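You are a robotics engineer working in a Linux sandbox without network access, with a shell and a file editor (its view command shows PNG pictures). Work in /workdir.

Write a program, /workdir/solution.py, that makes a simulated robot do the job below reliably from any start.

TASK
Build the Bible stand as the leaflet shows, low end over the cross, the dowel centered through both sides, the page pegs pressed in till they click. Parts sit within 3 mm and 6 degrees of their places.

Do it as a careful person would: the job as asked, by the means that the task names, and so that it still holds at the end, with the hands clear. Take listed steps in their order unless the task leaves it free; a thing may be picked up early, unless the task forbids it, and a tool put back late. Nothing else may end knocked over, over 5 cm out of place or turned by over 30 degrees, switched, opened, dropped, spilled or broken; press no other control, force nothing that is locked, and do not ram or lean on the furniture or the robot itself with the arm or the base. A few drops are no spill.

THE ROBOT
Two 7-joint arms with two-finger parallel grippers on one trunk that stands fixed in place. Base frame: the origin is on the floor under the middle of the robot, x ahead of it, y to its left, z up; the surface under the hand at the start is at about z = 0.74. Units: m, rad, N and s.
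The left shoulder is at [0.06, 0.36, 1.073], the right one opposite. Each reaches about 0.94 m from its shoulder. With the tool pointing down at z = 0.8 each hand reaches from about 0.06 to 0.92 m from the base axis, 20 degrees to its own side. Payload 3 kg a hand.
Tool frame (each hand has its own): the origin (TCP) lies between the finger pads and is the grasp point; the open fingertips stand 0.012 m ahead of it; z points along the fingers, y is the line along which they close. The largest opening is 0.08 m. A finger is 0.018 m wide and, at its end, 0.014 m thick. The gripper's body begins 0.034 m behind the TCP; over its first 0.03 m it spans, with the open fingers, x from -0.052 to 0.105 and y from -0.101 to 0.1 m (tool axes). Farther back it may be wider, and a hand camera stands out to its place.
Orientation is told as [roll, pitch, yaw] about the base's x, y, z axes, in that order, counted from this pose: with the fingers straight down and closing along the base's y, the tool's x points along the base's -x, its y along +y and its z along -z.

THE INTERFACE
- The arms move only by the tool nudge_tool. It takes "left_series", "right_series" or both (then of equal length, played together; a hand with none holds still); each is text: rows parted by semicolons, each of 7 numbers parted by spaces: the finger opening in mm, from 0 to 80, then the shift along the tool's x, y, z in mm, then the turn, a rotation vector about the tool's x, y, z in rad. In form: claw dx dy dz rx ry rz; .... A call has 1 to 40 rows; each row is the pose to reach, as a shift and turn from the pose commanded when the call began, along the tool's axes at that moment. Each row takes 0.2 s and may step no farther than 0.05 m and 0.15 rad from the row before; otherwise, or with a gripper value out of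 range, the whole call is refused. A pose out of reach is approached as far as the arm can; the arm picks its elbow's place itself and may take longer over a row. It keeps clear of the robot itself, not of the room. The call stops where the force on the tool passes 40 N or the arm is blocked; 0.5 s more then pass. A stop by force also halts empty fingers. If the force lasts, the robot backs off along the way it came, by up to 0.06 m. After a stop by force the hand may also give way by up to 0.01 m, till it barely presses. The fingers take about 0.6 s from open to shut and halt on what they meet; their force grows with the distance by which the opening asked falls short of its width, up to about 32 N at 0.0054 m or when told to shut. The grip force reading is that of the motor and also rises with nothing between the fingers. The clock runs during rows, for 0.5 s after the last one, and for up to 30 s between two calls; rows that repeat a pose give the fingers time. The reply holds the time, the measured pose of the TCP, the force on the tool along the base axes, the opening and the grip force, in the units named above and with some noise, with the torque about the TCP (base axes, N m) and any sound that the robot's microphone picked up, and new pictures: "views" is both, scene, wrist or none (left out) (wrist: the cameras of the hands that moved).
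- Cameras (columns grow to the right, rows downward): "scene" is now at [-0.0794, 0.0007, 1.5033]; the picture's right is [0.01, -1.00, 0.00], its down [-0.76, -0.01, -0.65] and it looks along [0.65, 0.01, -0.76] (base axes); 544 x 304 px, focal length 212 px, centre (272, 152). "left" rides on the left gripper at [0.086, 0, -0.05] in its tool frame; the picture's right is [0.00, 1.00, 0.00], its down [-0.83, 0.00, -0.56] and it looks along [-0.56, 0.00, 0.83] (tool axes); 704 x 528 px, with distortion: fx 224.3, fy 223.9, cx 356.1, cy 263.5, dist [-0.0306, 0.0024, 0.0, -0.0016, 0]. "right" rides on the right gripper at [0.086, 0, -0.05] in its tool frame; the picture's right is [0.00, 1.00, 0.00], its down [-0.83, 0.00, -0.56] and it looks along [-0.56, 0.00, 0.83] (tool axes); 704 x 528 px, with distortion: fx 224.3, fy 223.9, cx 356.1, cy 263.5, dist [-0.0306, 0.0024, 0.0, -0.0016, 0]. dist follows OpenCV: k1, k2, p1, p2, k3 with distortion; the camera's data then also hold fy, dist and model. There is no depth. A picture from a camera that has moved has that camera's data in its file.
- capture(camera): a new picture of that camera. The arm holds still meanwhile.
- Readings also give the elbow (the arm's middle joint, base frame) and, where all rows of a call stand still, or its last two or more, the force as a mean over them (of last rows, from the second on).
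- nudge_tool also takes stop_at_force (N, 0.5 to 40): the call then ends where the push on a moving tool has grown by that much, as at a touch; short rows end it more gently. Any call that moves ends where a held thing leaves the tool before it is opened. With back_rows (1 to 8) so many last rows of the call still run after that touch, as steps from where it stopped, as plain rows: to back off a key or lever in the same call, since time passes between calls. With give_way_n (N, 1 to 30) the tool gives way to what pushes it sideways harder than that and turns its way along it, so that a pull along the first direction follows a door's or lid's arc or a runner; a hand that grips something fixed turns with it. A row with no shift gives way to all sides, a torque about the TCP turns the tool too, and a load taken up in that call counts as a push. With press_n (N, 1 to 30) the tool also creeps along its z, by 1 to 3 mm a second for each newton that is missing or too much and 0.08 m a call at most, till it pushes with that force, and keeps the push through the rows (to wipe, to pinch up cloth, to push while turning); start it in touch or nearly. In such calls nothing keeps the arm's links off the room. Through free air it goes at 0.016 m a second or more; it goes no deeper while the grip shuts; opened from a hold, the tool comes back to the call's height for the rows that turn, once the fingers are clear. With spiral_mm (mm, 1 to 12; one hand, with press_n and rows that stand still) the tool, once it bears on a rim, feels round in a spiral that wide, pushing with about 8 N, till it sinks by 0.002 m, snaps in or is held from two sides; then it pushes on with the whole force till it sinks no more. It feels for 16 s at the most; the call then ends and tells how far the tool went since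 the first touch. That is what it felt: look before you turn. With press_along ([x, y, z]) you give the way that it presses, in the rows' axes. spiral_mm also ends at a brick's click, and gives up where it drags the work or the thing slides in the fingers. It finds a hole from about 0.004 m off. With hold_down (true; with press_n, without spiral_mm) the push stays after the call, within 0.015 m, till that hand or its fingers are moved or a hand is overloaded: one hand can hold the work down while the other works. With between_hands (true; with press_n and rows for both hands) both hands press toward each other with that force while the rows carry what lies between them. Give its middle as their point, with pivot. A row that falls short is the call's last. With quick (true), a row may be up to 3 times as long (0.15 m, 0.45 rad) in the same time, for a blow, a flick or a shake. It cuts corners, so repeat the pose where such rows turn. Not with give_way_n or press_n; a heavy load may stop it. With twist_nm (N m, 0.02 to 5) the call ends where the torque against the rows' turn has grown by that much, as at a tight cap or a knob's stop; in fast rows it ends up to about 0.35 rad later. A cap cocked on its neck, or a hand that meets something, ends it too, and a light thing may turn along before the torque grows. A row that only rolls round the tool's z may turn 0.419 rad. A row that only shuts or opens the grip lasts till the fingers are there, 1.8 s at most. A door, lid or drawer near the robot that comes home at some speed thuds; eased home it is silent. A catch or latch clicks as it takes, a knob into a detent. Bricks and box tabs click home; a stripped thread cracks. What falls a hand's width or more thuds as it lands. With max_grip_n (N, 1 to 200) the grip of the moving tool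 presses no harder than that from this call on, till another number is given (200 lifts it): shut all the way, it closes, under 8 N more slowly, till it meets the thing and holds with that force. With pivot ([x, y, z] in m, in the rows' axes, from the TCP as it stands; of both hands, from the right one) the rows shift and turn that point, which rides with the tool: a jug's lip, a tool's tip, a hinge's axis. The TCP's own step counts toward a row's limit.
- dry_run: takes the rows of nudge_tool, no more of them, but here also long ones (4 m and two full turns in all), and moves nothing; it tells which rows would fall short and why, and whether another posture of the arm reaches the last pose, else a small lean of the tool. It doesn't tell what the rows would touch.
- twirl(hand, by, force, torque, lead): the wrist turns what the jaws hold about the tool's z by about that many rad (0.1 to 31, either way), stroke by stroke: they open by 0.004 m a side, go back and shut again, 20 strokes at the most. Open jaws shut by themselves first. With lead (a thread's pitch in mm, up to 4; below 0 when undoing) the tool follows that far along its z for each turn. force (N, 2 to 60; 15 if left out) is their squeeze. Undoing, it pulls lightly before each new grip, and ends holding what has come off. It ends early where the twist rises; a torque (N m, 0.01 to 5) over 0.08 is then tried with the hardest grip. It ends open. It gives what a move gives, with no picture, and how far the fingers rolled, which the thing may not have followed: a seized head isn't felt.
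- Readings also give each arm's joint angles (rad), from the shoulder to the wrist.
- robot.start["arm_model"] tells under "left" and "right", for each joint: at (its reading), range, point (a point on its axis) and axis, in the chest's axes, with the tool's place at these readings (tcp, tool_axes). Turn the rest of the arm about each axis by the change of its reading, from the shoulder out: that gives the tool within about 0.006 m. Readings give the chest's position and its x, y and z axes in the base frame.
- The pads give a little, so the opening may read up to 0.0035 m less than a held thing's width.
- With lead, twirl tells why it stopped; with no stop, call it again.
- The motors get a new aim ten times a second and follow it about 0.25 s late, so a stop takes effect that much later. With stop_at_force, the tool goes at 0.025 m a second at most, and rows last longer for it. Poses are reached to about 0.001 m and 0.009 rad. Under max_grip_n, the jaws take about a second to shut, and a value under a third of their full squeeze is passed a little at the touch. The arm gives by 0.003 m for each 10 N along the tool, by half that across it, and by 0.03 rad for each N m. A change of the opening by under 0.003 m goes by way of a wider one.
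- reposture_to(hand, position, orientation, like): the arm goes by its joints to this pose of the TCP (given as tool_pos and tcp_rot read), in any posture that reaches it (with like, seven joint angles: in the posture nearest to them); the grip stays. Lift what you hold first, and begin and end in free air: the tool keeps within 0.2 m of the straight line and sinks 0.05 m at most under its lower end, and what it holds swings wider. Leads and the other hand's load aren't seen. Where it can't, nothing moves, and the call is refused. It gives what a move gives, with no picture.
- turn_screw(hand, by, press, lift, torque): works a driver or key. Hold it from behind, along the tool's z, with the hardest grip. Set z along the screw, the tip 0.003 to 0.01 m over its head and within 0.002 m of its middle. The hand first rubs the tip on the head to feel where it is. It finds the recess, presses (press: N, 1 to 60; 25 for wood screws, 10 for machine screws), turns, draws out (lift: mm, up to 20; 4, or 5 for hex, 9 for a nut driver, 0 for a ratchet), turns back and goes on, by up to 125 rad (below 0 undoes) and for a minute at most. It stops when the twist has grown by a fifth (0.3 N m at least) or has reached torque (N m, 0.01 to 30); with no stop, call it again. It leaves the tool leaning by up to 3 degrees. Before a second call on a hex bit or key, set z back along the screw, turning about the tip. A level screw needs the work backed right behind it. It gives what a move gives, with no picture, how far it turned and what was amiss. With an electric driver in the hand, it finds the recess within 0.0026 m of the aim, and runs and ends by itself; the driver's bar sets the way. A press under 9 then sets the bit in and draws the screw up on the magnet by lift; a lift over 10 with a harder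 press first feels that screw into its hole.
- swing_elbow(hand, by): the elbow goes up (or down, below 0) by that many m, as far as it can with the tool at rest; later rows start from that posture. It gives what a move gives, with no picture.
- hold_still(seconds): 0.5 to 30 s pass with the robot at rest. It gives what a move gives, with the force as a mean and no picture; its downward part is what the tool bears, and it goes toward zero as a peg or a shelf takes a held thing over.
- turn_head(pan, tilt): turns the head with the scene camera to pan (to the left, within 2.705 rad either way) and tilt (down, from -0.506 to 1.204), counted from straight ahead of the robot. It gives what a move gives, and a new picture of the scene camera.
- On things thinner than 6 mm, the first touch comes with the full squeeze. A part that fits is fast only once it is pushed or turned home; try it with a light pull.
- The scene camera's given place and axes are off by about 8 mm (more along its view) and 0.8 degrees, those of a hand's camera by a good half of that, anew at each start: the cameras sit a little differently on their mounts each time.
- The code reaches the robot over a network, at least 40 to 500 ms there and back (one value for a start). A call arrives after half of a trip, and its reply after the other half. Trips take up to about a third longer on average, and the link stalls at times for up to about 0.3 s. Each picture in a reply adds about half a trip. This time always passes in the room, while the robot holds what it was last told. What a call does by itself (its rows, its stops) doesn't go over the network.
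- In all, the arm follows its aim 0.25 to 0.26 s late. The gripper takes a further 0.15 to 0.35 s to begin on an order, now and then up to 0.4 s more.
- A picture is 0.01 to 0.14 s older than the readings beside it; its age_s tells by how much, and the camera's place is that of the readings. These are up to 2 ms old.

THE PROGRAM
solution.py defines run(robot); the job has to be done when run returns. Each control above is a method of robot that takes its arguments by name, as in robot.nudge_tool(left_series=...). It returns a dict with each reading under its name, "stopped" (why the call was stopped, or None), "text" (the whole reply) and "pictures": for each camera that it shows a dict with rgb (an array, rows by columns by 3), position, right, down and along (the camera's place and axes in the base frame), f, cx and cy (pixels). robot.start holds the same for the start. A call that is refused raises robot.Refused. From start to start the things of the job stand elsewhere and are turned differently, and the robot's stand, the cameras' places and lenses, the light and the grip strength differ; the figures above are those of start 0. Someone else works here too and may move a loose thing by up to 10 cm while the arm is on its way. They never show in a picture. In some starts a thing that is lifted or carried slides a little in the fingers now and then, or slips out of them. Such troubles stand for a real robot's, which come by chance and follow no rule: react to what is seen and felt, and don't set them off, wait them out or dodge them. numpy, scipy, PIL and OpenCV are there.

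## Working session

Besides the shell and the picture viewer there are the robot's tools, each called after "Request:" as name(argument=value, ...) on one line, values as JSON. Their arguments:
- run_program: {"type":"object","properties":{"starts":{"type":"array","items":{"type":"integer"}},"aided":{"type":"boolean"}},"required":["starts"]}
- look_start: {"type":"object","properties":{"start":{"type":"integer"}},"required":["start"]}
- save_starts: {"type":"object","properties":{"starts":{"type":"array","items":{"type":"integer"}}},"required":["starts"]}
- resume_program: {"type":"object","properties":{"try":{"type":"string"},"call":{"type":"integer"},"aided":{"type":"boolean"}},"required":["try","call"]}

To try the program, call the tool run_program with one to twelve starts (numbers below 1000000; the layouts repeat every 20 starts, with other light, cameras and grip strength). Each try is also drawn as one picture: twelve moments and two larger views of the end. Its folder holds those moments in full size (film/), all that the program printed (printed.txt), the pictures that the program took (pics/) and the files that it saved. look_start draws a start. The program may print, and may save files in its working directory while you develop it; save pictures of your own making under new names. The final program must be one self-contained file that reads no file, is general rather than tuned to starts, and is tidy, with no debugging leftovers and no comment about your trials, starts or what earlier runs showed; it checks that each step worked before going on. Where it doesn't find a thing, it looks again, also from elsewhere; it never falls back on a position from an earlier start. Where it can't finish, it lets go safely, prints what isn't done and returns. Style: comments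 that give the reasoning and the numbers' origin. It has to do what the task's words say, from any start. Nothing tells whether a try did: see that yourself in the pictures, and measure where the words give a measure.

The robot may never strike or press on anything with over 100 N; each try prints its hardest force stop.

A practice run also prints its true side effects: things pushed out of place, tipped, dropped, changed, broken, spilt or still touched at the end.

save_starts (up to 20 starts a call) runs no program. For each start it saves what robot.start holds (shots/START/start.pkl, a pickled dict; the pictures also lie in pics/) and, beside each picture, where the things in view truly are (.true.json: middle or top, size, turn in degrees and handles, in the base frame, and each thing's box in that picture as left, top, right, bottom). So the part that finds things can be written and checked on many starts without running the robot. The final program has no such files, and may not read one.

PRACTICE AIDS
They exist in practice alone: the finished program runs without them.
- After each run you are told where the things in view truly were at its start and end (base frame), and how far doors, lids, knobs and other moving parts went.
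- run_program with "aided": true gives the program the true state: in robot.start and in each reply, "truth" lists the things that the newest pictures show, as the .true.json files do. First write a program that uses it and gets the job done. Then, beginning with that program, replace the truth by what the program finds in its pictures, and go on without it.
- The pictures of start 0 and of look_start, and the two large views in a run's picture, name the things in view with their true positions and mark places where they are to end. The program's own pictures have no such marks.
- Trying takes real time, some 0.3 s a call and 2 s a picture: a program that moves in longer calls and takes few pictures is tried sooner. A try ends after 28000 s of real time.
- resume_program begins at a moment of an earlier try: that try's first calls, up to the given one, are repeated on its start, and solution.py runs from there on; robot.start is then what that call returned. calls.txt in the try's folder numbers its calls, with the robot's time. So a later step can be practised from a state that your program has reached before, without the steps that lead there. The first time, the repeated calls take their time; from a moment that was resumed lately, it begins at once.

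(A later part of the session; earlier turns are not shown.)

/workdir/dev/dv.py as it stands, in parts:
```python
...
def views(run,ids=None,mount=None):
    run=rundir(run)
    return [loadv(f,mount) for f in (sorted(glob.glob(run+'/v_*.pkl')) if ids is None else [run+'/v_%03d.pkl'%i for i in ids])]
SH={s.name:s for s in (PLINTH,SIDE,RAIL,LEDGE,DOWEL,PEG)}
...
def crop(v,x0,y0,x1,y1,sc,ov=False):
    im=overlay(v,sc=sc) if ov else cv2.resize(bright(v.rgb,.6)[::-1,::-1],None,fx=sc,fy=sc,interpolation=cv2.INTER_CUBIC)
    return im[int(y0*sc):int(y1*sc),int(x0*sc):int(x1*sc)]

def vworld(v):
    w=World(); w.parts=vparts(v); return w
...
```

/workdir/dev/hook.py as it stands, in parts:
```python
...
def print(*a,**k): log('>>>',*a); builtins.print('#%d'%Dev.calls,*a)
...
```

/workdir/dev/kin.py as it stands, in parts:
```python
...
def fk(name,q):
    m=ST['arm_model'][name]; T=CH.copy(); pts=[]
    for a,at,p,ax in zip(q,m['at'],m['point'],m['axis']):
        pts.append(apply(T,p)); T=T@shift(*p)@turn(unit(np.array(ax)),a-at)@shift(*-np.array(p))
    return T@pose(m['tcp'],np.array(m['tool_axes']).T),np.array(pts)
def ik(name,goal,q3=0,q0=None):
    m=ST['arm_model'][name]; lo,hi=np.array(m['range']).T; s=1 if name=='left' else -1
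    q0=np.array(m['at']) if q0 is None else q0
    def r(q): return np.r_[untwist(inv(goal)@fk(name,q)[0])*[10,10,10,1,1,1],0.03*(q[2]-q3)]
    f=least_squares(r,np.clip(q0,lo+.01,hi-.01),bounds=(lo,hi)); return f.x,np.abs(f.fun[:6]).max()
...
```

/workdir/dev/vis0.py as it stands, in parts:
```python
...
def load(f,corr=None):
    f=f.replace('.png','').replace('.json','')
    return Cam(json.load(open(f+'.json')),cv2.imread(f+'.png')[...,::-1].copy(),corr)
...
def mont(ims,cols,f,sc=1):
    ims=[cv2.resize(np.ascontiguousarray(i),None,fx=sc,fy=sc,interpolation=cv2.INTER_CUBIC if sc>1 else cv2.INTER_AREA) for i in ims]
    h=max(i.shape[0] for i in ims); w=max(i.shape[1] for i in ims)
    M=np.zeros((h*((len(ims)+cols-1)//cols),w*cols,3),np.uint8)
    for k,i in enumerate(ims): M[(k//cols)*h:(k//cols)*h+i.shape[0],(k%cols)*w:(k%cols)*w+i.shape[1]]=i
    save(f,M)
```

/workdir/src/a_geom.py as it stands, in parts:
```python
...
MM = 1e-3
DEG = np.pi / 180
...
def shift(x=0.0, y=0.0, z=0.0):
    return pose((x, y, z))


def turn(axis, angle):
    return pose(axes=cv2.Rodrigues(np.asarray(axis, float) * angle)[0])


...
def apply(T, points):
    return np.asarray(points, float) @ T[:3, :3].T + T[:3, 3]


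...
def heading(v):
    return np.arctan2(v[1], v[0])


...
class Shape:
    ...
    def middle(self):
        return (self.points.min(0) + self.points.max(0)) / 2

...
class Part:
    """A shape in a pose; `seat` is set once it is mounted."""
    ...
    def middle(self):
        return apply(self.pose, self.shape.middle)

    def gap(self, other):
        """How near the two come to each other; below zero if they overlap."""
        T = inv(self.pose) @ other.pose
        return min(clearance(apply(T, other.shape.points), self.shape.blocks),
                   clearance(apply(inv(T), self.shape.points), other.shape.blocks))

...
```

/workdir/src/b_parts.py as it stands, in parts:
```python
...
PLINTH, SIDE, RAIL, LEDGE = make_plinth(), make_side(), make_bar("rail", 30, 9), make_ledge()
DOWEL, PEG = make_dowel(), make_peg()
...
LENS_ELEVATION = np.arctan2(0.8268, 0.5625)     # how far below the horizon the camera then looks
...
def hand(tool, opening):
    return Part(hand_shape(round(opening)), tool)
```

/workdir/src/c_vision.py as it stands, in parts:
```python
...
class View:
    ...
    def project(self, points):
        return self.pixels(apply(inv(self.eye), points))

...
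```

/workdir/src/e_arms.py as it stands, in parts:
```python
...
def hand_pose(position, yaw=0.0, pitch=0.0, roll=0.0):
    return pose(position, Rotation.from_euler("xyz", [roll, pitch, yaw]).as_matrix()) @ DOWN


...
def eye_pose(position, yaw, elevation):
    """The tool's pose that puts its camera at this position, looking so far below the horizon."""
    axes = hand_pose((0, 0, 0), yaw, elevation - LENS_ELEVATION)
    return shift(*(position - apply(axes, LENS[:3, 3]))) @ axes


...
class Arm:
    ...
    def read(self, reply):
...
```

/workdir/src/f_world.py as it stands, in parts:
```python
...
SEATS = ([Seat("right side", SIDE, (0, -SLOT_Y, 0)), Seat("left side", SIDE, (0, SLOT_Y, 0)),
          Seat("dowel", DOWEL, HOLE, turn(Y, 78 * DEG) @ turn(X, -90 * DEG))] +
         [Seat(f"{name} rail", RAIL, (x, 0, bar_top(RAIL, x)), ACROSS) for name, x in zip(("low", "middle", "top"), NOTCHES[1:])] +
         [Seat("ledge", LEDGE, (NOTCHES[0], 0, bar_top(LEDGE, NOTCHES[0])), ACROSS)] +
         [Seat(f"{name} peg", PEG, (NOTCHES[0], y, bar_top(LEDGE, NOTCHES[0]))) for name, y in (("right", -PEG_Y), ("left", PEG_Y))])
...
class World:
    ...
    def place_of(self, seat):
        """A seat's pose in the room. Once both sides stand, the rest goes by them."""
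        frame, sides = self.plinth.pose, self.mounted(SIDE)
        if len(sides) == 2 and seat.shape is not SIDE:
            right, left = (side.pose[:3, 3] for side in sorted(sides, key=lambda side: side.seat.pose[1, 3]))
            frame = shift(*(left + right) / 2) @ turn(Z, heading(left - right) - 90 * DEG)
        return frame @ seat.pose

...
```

View /workdir/dev/a.png

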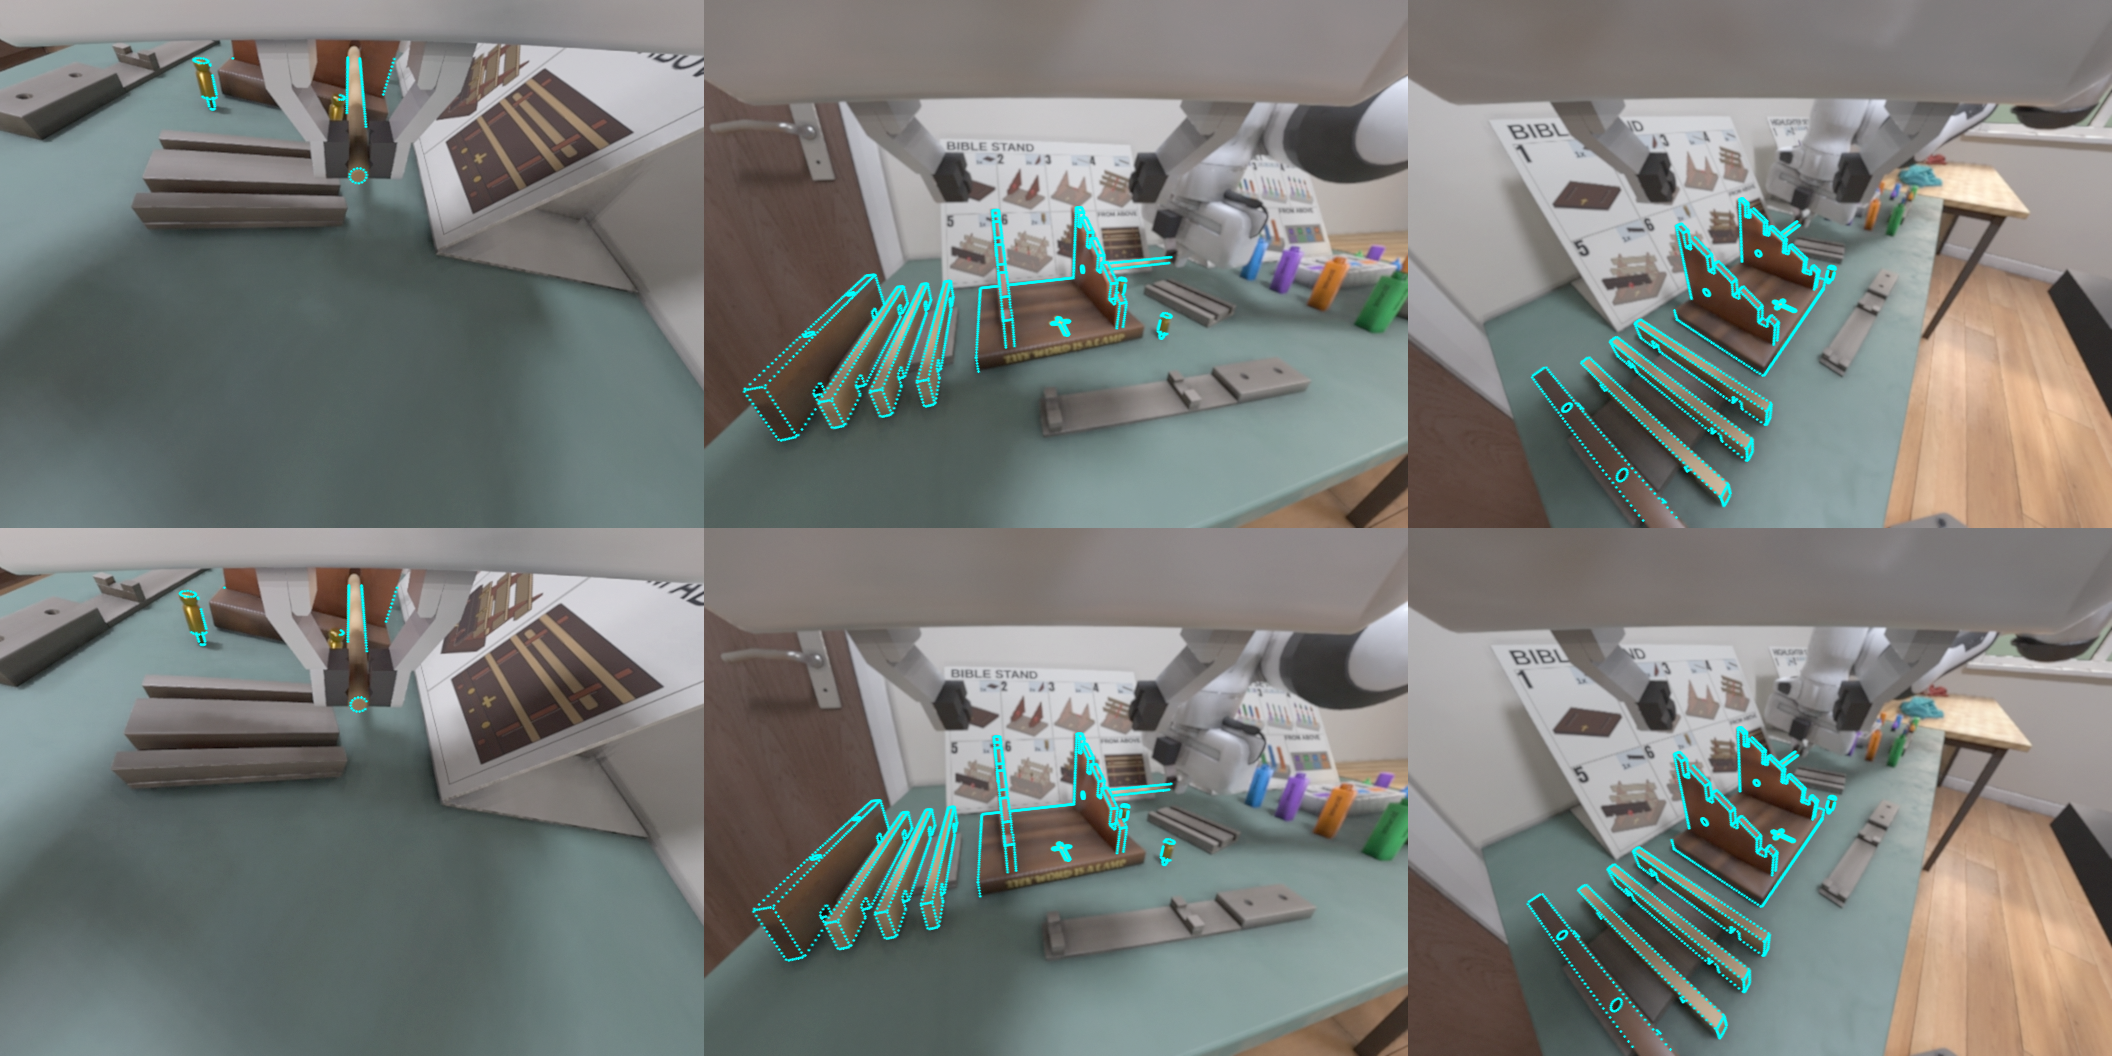

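```bash
cd /workdir; for d in runs/014_start* runs/019_start*; do echo -n "$d: "; sed -n '/^== dowel/,/^== low rail/p' $d/log.txt | grep "locate.*dowel.*seat" | python3 -c "
import sys,re
o=[]
for l in sys.stdin:
    s=l.split('seat')[1]; a=[float(x) for x in re.findall(r'-?\d+\.?\d*',s)]
    if abs(a[1])<20: o.append('%.0f'%a[2])
print(' '.join(o))"; done; grep -h "pick.*dowel" runs/019_start*/log.txt | cut -c1-150
```

```text
runs/014_start0: -176 -153 -92 -47 -48 -22 -23 -22 -23 -20 -17 -1 -1
runs/014_start3: -174 -152 -91 -47 -47 -47 -47 -47 -25 -24 -22 -22 -9 -7 -7 -7 -7 -7 -7 -7 -4
runs/019_start10: -174 -157 -157 -157 -157 -157 -157 -157 -152 -92 -46 -47 -22 -22 -23 -1 0 -0
runs/019_start11: -175 -152 -92 -46 -46 -45 -22 -23 -24 -0 0
runs/019_start12: -172 -152 -92 -46 -46 -46 -24 -21 -20 -20 -0 -1
runs/019_start13: -177 -151 -91 -46 -46 -46 -25 -21 -20 -20 -7 -0 -1
runs/019_start14: -174 -152 -92 -46 -45 -46 -24 -19 -19 -20 -0 -0
runs/019_start15: -176 -153 -92 -46 -46 -46 -24 -19 -20 -20 -1 -1
runs/019_start16: -172 -152 -92 -46 -45 -45 -23 -21 -20 -21 -0 -0
runs/019_start17: -175 -152 -92 -46 -46 -46 -23 -20 -19 -21 -13 -12 -12 -12 -12 -12 -12 -12 -11 -8 -11 -1 -0
runs/019_start18: -175 -152 -91 -46 -45 -45 -25 -25 -25 -24 -19 -19 -19 -0 -0
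runs/019_start19: -176 -152 -92 -46 -46 -46 -22 -20 -20 -20 -0 -0
runs/019_start8: 
runs/019_start9: -174 -152 -92 -46 -46 -46 -25 -20 -20 -20 -1 -1
  pick 7.4s right dowel tcp [ 477.99 -116.5   764.85] ypr [86.28  0.13 -1.14] held at [ -7.2   0.  -80. ] cost 0.0 open 22 crowd 0.0
  pick 0.9s right dowel tcp [ 465.38 -129.43  764.49] ypr [79.62  0.22  6.87] held at [ -7.2   0.  -80. ] cost 0.0 open 22 crowd 2.1
  pick 20.4s right dowel tcp [337.83   1.35 763.22] ypr [90.15 -0.1  -1.15] held at [ -7.2   0.  -80. ] cost 0.0 open 22 crowd 0.0
  pick 0.9s right dowel tcp [348.51 -49.08 762.84] ypr [ 84.82  -0.05 -25.14] held at [ -7.2   0.  -80. ] cost 0.0 open 22 crowd 0.0
  pick 55.3s right dowel tcp [366.79 -21.75 766.54] ypr [ 83.38 -29.45 -10.49] held at [-10.16   0.   -85.75] cost 15.0 open 22 crowd 0.0
  pick 0.7s right dowel tcp [353.27  10.05 763.36] ypr [92.12 -0.02 -1.14] held at [ -7.2   0.  -80. ] cost 0.0 open 22 crowd 0.0
  pick 0.4s right dowel tcp [389.99  49.12 763.49] ypr [91.85 -0.04 -1.15] held at [ -7.2   0.  -80. ] cost 0.0 open 22 crowd 0.0
  pick 0.5s right dowel tcp [360.65   9.81 762.64] ypr [ 94.93  -0.05 -25.14] held at [ -7.2   0.  -80. ] cost 0.0 open 22 crowd 0.0
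  pick 23.7s right dowel tcp [304.44 -35.02 766.44] ypr [-85.37 -20.01  -7.3 ] held at [ -9.58   0.   -83.93] cost 10.0 open 22 crowd 0.0
  pick 1.6s right dowel tcp [ 400.19 -365.38  757.41] ypr [ 5.74  0.01 -0.11] held at [ -7.2   0.  -80. ] cost 0.0 open 22 crowd 0.0
  pick 57.3s right dowel tcp [416.69 -22.15 763.57] ypr [97.43  0.12 -9.14] held at [ -7.2   0.  -80. ] cost 0.0 open 22 crowd 0.0
  pick 12.4s right dowel tcp [387.8  -10.24 764.53] ypr [88.77 -9.95  6.96] held at [ -8.59   0.   -82.  ] cost 5.0 open 22 crowd 0.0
```

```bash
cd /workdir/dev; python3 - <<'EOF'
from dv import *
R='/workdir/runs/019_start10'
V=views(R,[35,38,41,44,50,53,56,59]); W=views(R,[36,39,42,45,51,54,57,60])
def c2(v,p,r,sc,ov):
    u=np.array([703,527])-v.project(p); x,y=int(u[0]),int(u[1]); return crop(v,x-r,max(0,y-r),x+r,max(0,y-r)+2*r,sc,ov)
ims=[]
for L,r,sc in ((V,25,6),(views(R,[33,36,39,42,48,51,54,57]),25,6),(views(R,[34,37,40,43,49,52,55,58]),25,6)):
  for ov in (False,True):
    for v in L:
        w=vworld(v); ims.append(c2(v,apply(w.place_of(SEATS[2]),-0.0695*Z),r,sc,ov))
mont(ims,8,'/workdir/dev/a.png')
EOF
```

```text
(no output)
```

View /workdir/dev/a.png

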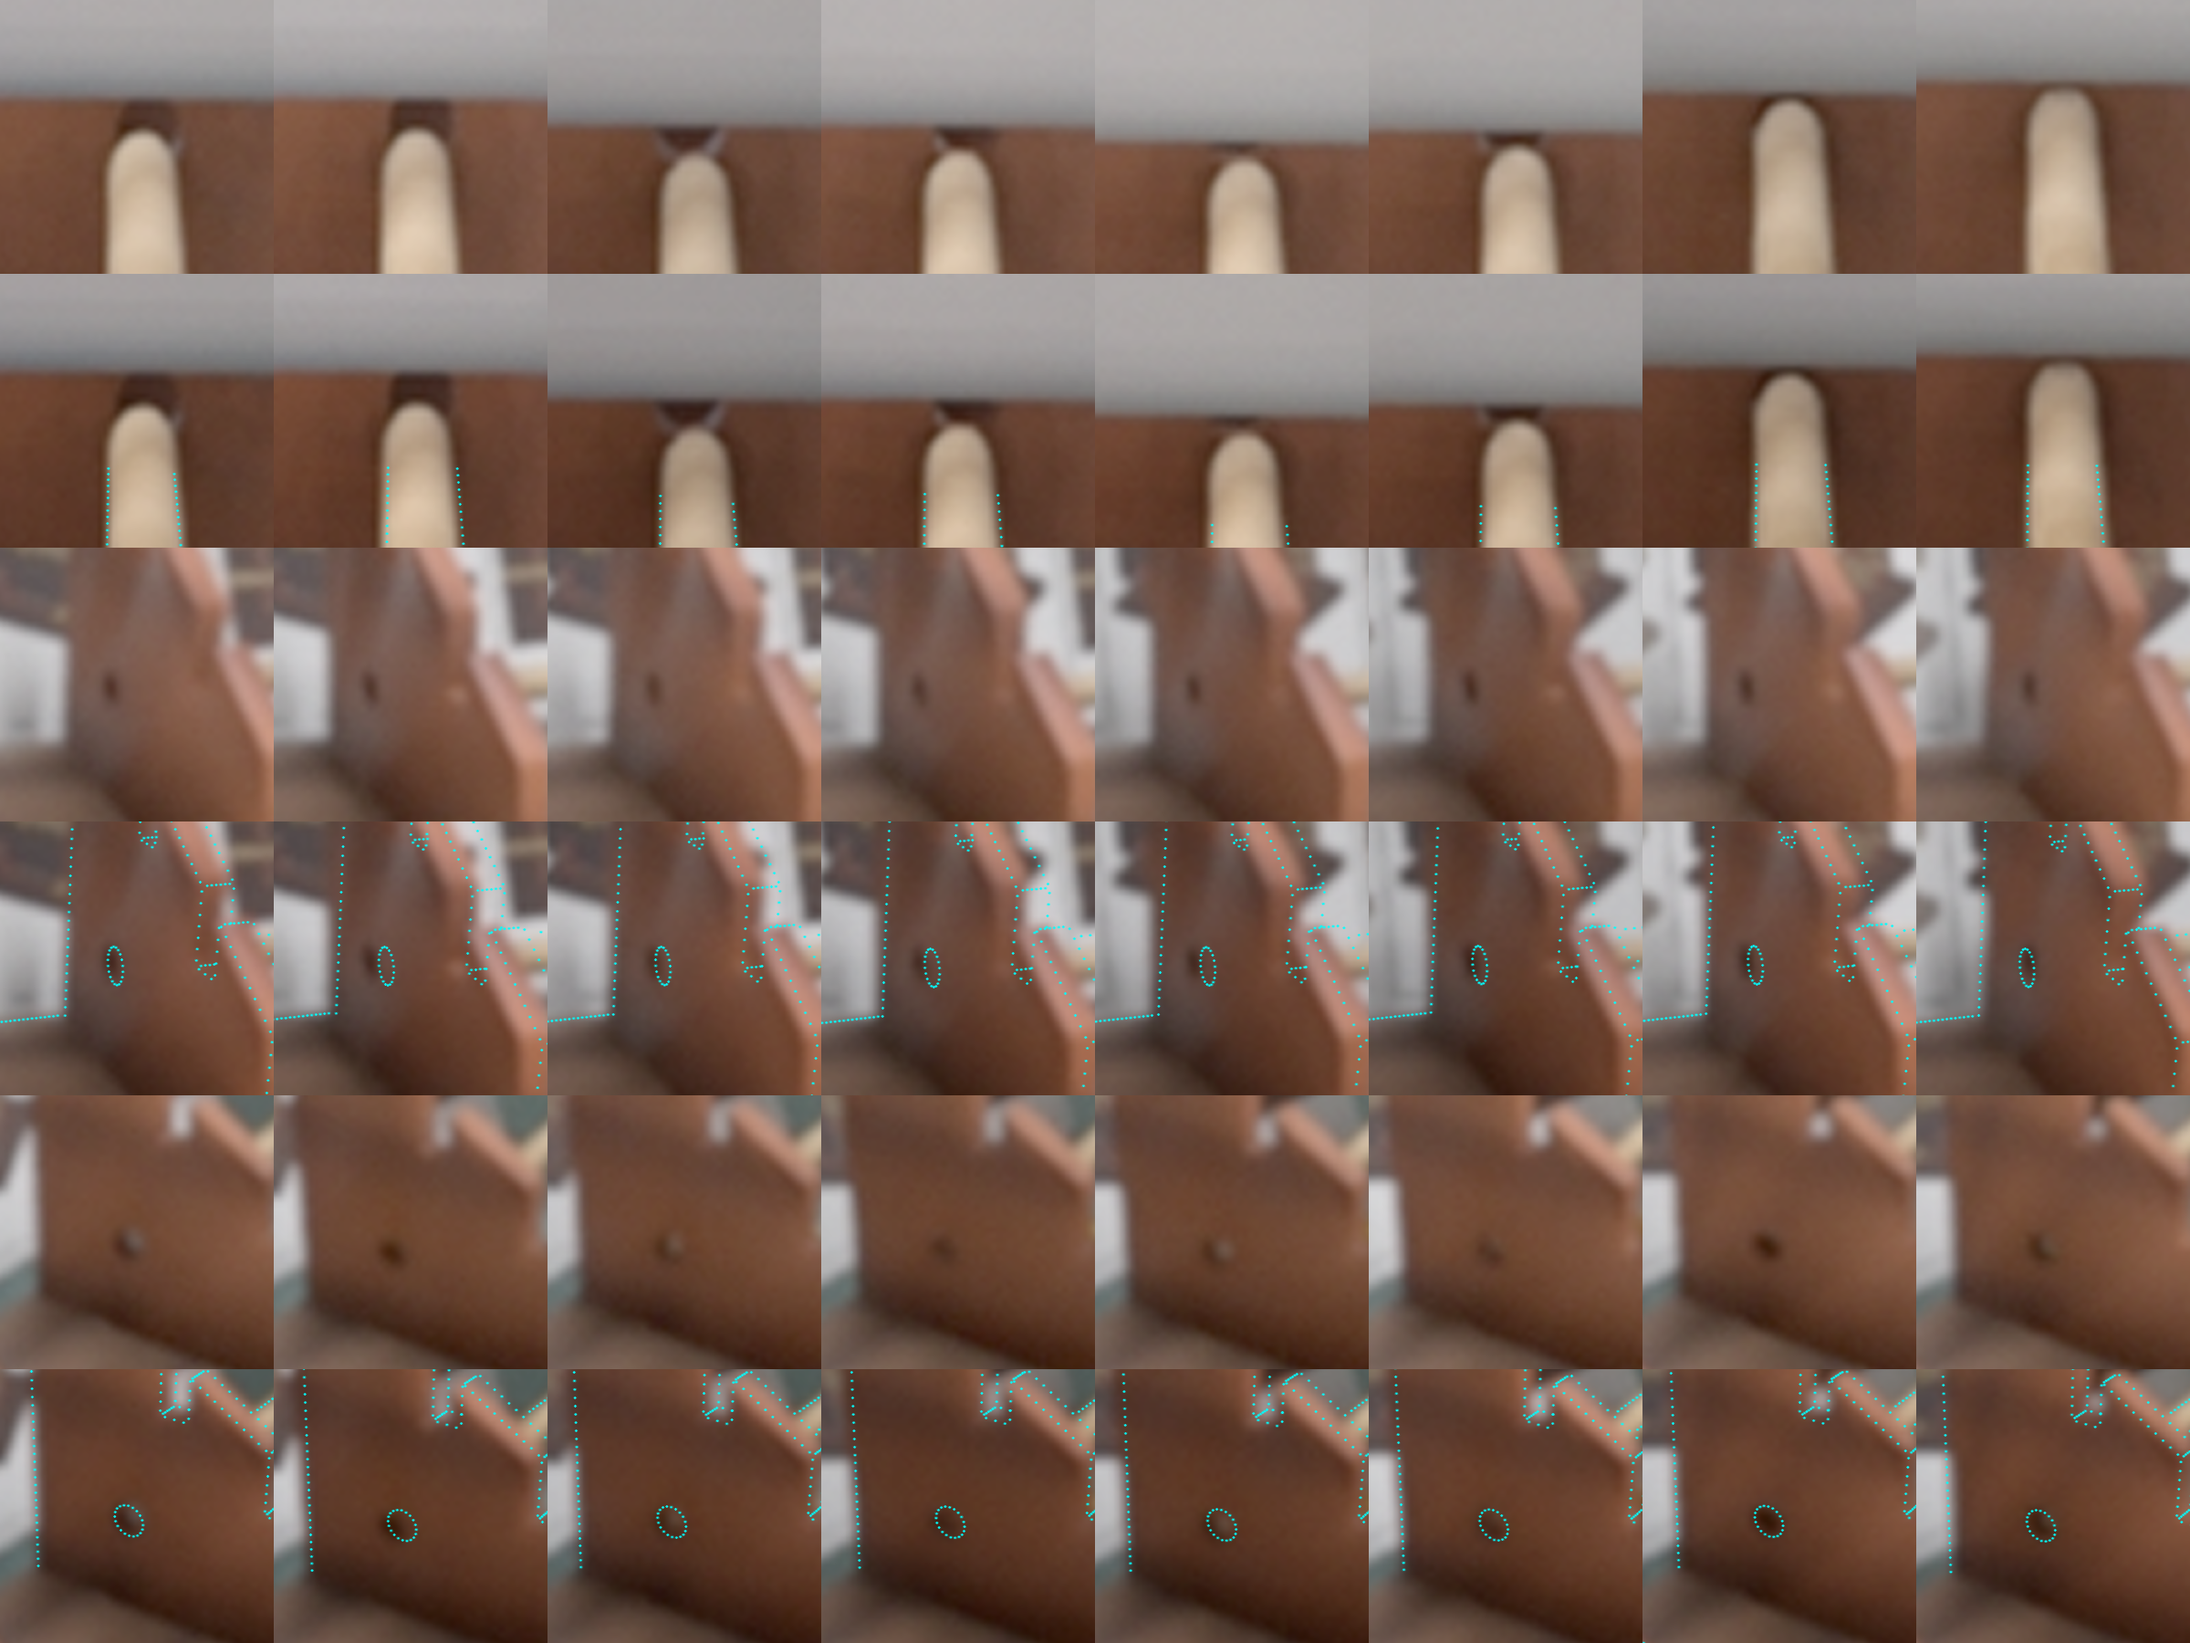

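```bash
cd /workdir/dev; cat > t25.py <<'EOF'
from kin import *
P=[(.47,-.13),(.47,0),(.47,.08),(.55,0),(.64,-.1),(.64,.08)]
def seg(a,b,c,d):
    A=np.linspace(a,b,12); B=np.linspace(c,d,12); return np.linalg.norm(A[:,None]-B,axis=2).min()
def test(tag,spot,works,pitch=-12,hands=(('left',1),('right',-1))):
    Q=[];G=[];S=[]
    for name,s in hands:
        for px,py in P:
            F=shift(px,py,.762)
            eye,target=apply(F,np.array([spot,(0,0,55)])*[MM,s*MM,MM]); eye[0]=max(eye[0],XMIN)
            W=eye_pose(eye,heading(target-eye),LENS_ELEVATION+pitch*DEG)
            q,e=ik(name,W); Q.append(q); pw=fk(name,q)[1]
            for T in works(-s):
                T=F@T; o='left' if s<0 else 'right'; G.append(hand(W,80).gap(hand(T,20))); po=fk(o,ik(o,T)[0])[1]
                S.append(min(seg(pw[i],pw[j],po[k],po[l]) for i,j in ((3,4),(4,6)) for k,l in ((3,4),(4,6))))
    Q=np.array(Q); print(tag,spot,'q4 %.2f q6 %.2f |q5| %.2f |q3| %.2f'%(Q[:,3].max(),Q[:,5].min(),abs(Q[:,4]).max(),abs(Q[:,2]).max()),'hand gap %.0f links %.0f'%(min(G)*1e3,min(S)*1e3))
XMIN=.33
side=lambda s:[hand_pose((.008,y,z),0,-31*DEG) for y in (-.065,.065) for z in (.066,.11)]
rail=lambda z,x:lambda s:[hand_pose((x,0,z+dz),yw*DEG) for yw in (-90,90) for dz in (0,.067)]
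peg=lambda s:[hand_pose((-.058,y,z),yw*DEG) for y in (-.04,.04) for z in (.09,.13) for yw in (0,-s*30,-s*90)]
dow=lambda s:[hand_pose((.036,y,.04),90*DEG,0,0)@turn(X,r*DEG) for y in (-.25,-.126,-.03,-.004) for r in (12,-12)]
for sp in [(-160,320,190),(-130,330,190),(-100,340,190),(-130,360,190)]: test('side',sp,side)
for sp in [(-150,260,205),(-130,280,205),(-140,300,205)]: test('ledge',sp,rail(.064,-.058)); test('peg',sp,peg)
for sp in [(-150,260,250),(-130,280,250)]: test('top',sp,rail(.11,.058))
for sp in [(-230,70,190),(-200,100,190),(-150,220,230),(-130,280,190)]: test('dowel',sp,dow,hands=(('left',1),))
XMIN=.25
for sp in [(-230,70,190),(-260,70,180)]: test('dowel',sp,dow,hands=(('left',1),))
EOF
python3 t25.py
```

```text
side (-160, 320, 190) q4 3.04 q6 0.35 |q5| 0.42 |q3| 0.06 hand gap 25 links 208
side (-130, 330, 190) q4 3.02 q6 0.37 |q5| 0.38 |q3| 0.00 hand gap 31 links 214
side (-100, 340, 190) q4 2.94 q6 0.40 |q5| 0.38 |q3| 0.00 hand gap 32 links 216
side (-130, 360, 190) q4 3.01 q6 0.38 |q5| 0.39 |q3| 0.00 hand gap 52 links 242
ledge (-150, 260, 205) q4 3.02 q6 0.39 |q5| 0.33 |q3| 0.00 hand gap 18 links 205
peg (-150, 260, 205) q4 3.02 q6 0.39 |q5| 0.33 |q3| 0.00 hand gap -5 links 167
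ledge (-130, 280, 205) q4 3.00 q6 0.40 |q5| 0.34 |q3| 0.00 hand gap 35 links 221
peg (-130, 280, 205) q4 3.00 q6 0.40 |q5| 0.34 |q3| 0.00 hand gap 5 links 183
ledge (-140, 300, 205) q4 3.03 q6 0.40 |q5| 0.34 |q3| 0.00 hand gap 53 links 242
peg (-140, 300, 205) q4 3.03 q6 0.40 |q5| 0.34 |q3| 0.00 hand gap 25 links 204
top (-150, 260, 250) q4 2.98 q6 0.53 |q5| 0.27 |q3| 0.00 hand gap 72 links 246
top (-130, 280, 250) q4 2.96 q6 0.54 |q5| 0.29 |q3| 0.00 hand gap 75 links 257
dowel (-230, 70, 190) q4 2.74 q6 0.32 |q5| 0.23 |q3| 0.00 hand gap -32 links 99
dowel (-200, 100, 190) q4 2.79 q6 0.31 |q5| 0.14 |q3| 0.00 hand gap -21 links 118
dowel (-150, 220, 230) q4 2.95 q6 0.46 |q5| 0.26 |q3| 0.00 hand gap 50 links 215
dowel (-130, 280, 190) q4 3.00 q6 0.35 |q5| 0.37 |q3| 0.00 hand gap 84 links 261
dowel (-230, 70, 190) q4 2.93 q6 0.34 |q5| 0.30 |q3| 0.00 hand gap 32 links 125
dowel (-260, 70, 180) q4 2.94 q6 0.30 |q5| 0.32 |q3| 0.00 hand gap 23 links 141
```

```bash
cd /workdir/dev; python3 - <<'EOF'
src=open('t25.py').read().split("for sp in [(-160,320,190)")[0]; exec(src)
for pitch in (-20,-26):
    print(pitch); XMIN=.36
    for sp in [(-140,340,185)]: test('side',sp,side,pitch)
    for sp in [(-160,290,195),(-170,270,195)]: test('ledge',sp,rail(.064,-.058),pitch); test('peg',sp,peg,pitch)
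    for sp in [(-170,270,220)]: test('top',sp,rail(.11,.058),pitch)
    for sp in [(-150,220,230)]: test('dowel',sp,dow,pitch,hands=(('left',1),))
    XMIN=.2
    for sp in [(-260,70,160),(-250,40,180),(-250,70,200)]: test('dowel',sp,dow,pitch,hands=(('left',1),))
EOF
```

```text
-20
side (-140, 340, 185) q4 2.96 q6 0.31 |q5| 0.68 |q3| 0.00 hand gap 36 links 229
ledge (-160, 290, 195) q4 2.96 q6 0.29 |q5| 0.63 |q3| 0.00 hand gap 36 links 236
peg (-160, 290, 195) q4 2.96 q6 0.29 |q5| 0.63 |q3| 0.00 hand gap 15 links 197
ledge (-170, 270, 195) q4 2.96 q6 0.27 |q5| 0.62 |q3| 0.00 hand gap 28 links 217
peg (-170, 270, 195) q4 2.96 q6 0.27 |q5| 0.62 |q3| 0.00 hand gap -3 links 178
top (-170, 270, 220) q4 2.94 q6 0.34 |q5| 0.55 |q3| 0.00 hand gap 63 links 253
dowel (-150, 220, 230) q4 2.90 q6 0.34 |q5| 0.49 |q3| 0.00 hand gap 37 links 214
dowel (-260, 70, 160) q4 3.04 q6 0.12 |q5| 0.83 |q3| 0.00 hand gap 40 links 150
dowel (-250, 40, 180) q4 2.96 q6 0.23 |q5| 0.70 |q3| 0.00 hand gap 44 links 121
dowel (-250, 70, 200) q4 3.04 q6 0.23 |q5| 0.59 |q3| 0.70 hand gap 45 links 140
-26
side (-140, 340, 185) q4 2.96 q6 0.30 |q5| 0.93 |q3| 0.00 hand gap 39 links 239
ledge (-160, 290, 195) q4 2.96 q6 0.25 |q5| 0.87 |q3| 0.00 hand gap 52 links 245
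peg (-160, 290, 195) q4 2.96 q6 0.25 |q5| 0.87 |q3| 0.00 hand gap 18 links 206
ledge (-170, 270, 195) q4 2.96 q6 0.22 |q5| 0.87 |q3| 0.00 hand gap 34 links 226
peg (-170, 270, 195) q4 2.96 q6 0.22 |q5| 0.87 |q3| 0.00 hand gap 6 links 188
top (-170, 270, 220) q4 2.95 q6 0.28 |q5| 0.75 |q3| 0.00 hand gap 63 links 262
dowel (-150, 220, 230) q4 2.92 q6 0.24 |q5| 0.70 |q3| 0.00 hand gap 38 links 223
dowel (-260, 70, 160) q4 3.02 q6 0.06 |q5| 1.18 |q3| 0.00 hand gap 51 links 155
dowel (-250, 40, 180) q4 2.97 q6 0.17 |q5| 0.95 |q3| 0.00 hand gap 42 links 125
dowel (-250, 70, 200) q4 3.04 q6 0.13 |q5| 0.88 |q3| 0.99 hand gap 41 links 145
```

```bash
cd /workdir/dev; cat > t26.py <<'EOF'
from dv import *
import json
TN={'stand plinth':PLINTH,'sloped stand side':SIDE,'notched rail':RAIL,'book ledge':LEDGE,'long dowel':DOWEL,'page peg':PEG}
for r in sorted(glob.glob('/workdir/runs/01[249]_start*')):
    s=int(r.split('start')[1]); T={}
    for f in glob.glob('/workdir/shots/%d/pics/*.true.json'%s):
        d=json.load(open(f)); d=d['things'] if isinstance(d,dict) else d
        for t in d:
            if t['name'] in TN and 'centre' in t: T[t['name'],tuple(t['centre'])]=t
    try: d=[d for d in (pickle.load(open(f,'rb')) for f in sorted(glob.glob(r+'/state_*.pkl'))) if d['parts']][0]
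    except IndexError: continue
    P=[Part(SH[n],X_) for n,X_,_,_ in d['parts']]; out=[]
    for t in T.values():
        e=min([np.linalg.norm(p.middle()-t['centre']) for p in P if p.shape is TN[t['name']]]+[9])
        if e>.003: out.append((t['name'],t['centre'],t.get('tilt'),round(e*1e3)))
    pl=[p for p in P if p.shape is PLINTH][0]
    print(r[-11:],len(T),out,'gaps',{n:sorted(round(pl.gap(p)*1e3) for p in P if p.shape.name==n)[:2 if n=='peg' else 1] for n in ('side','rail','dowel','peg')})
EOF
python3 t26.py; grep -m5 "stops so far" /workdir/runs/019_start18/log.txt | cut -c1-250
```

```text
/012_start1 10 [] gaps {'side': [31], 'rail': [80], 'dowel': [90], 'peg': [127, 129]}
012_start10 10 [] gaps {'side': [70], 'rail': [35], 'dowel': [51], 'peg': [18, 22]}
012_start11 10 [] gaps {'side': [53], 'rail': [90], 'dowel': [29], 'peg': [48, 113]}
012_start12 8 [] gaps {'side': [93], 'rail': [53], 'dowel': [55], 'peg': [115, 128]}
/012_start2 9 [] gaps {'side': [44], 'rail': [73], 'dowel': [35], 'peg': [65, 87]}
/012_start3 10 [] gaps {'side': [33], 'rail': [42], 'dowel': [56], 'peg': [34, 113]}
/012_start4 10 [] gaps {'side': [95], 'rail': [72], 'dowel': [92], 'peg': [24, 46]}
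/012_start5 10 [] gaps {'side': [52], 'rail': [36], 'dowel': [71], 'peg': [56, 156]}
/012_start6 10 [] gaps {'side': [99], 'rail': [35], 'dowel': [80], 'peg': [43, 69]}
/012_start7 10 [] gaps {'side': [39], 'rail': [81], 'dowel': [45], 'peg': [37, 90]}
/012_start8 10 [] gaps {'side': [48], 'rail': [25], 'dowel': [65], 'peg': [107, 158]}
/012_start9 10 [] gaps {'side': [53], 'rail': [106], 'dowel': [41], 'peg': [51, 101]}
/014_start0 10 [] gaps {'side': [24], 'rail': [89], 'dowel': [52], 'peg': [81, 105]}
/014_start3 10 [] gaps {'side': [33], 'rail': [42], 'dowel': [57], 'peg': [35, 113]}
019_start10 10 [] gaps {'side': [70], 'rail': [35], 'dowel': [52], 'peg': [15, 18]}
019_start11 10 [] gaps {'side': [52], 'rail': [90], 'dowel': [29], 'peg': [54, 127]}
019_start12 8 [] gaps {'side': [93], 'rail': [52], 'dowel': [54], 'peg': [107, 127]}
019_start13 9 [] gaps {'side': [98], 'rail': [39], 'dowel': [38], 'peg': [36, 115]}
019_start14 9 [] gaps {'side': [83], 'rail': [66], 'dowel': [35], 'peg': [34, 89]}
019_start15 10 [] gaps {'side': [49], 'rail': [70], 'dowel': [45], 'peg': [91, 112]}
019_start16 10 [] gaps {'side': [35], 'rail': [73], 'dowel': [50], 'peg': [71, 108]}
019_start17 9 [] gaps {'side': [33], 'rail': [26], 'dowel': [83], 'peg': [38, 140]}
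019_start18 10 [] gaps {'side': [79], 'rail': [65], 'dowel': [96], 'peg': [65, 79]}
019_start19 10 [] gaps {'side': [62], 'rail': [46], 'dowel': [83], 'peg': [18, 82]}
/019_start8 10 [] gaps {'side': [48], 'rail': [24], 'dowel': [65], 'peg': [100, 147]}
/019_start9 10 [] gaps {'side': [53], 'rail': [107], 'dowel': [41], 'peg': [45, 87]}
      #239 t=405.2 nud stops so far: 1 | stopped in row 2 (left hand): the arm was blocked (arm near the other arm); the commanded pose is now the measured one
      #240 t=406.0 nud left hand out of reach, approached as far as the arm can: row 1 (row 1: the arm would meet the other arm; short by 0.017 m and 0.105 rad) | stops so far: 1
      #244 t=408.1 nud stops so far: 2 | stopped in row 2 (left hand): the arm was blocked (arm near the other arm); the commanded pose is now the measured one
      #245 t=408.9 nud left hand out of reach, approached as far as the arm can: row 1 (row 1: the arm would meet the other arm; short by 0.017 m and 0.105 rad) | stops so far: 2
      #249 t=411.0 nud stops so far: 3 | stopped in row 2 (left hand): the arm was blocked (arm near the other arm); the commanded pose is now the measured one
```

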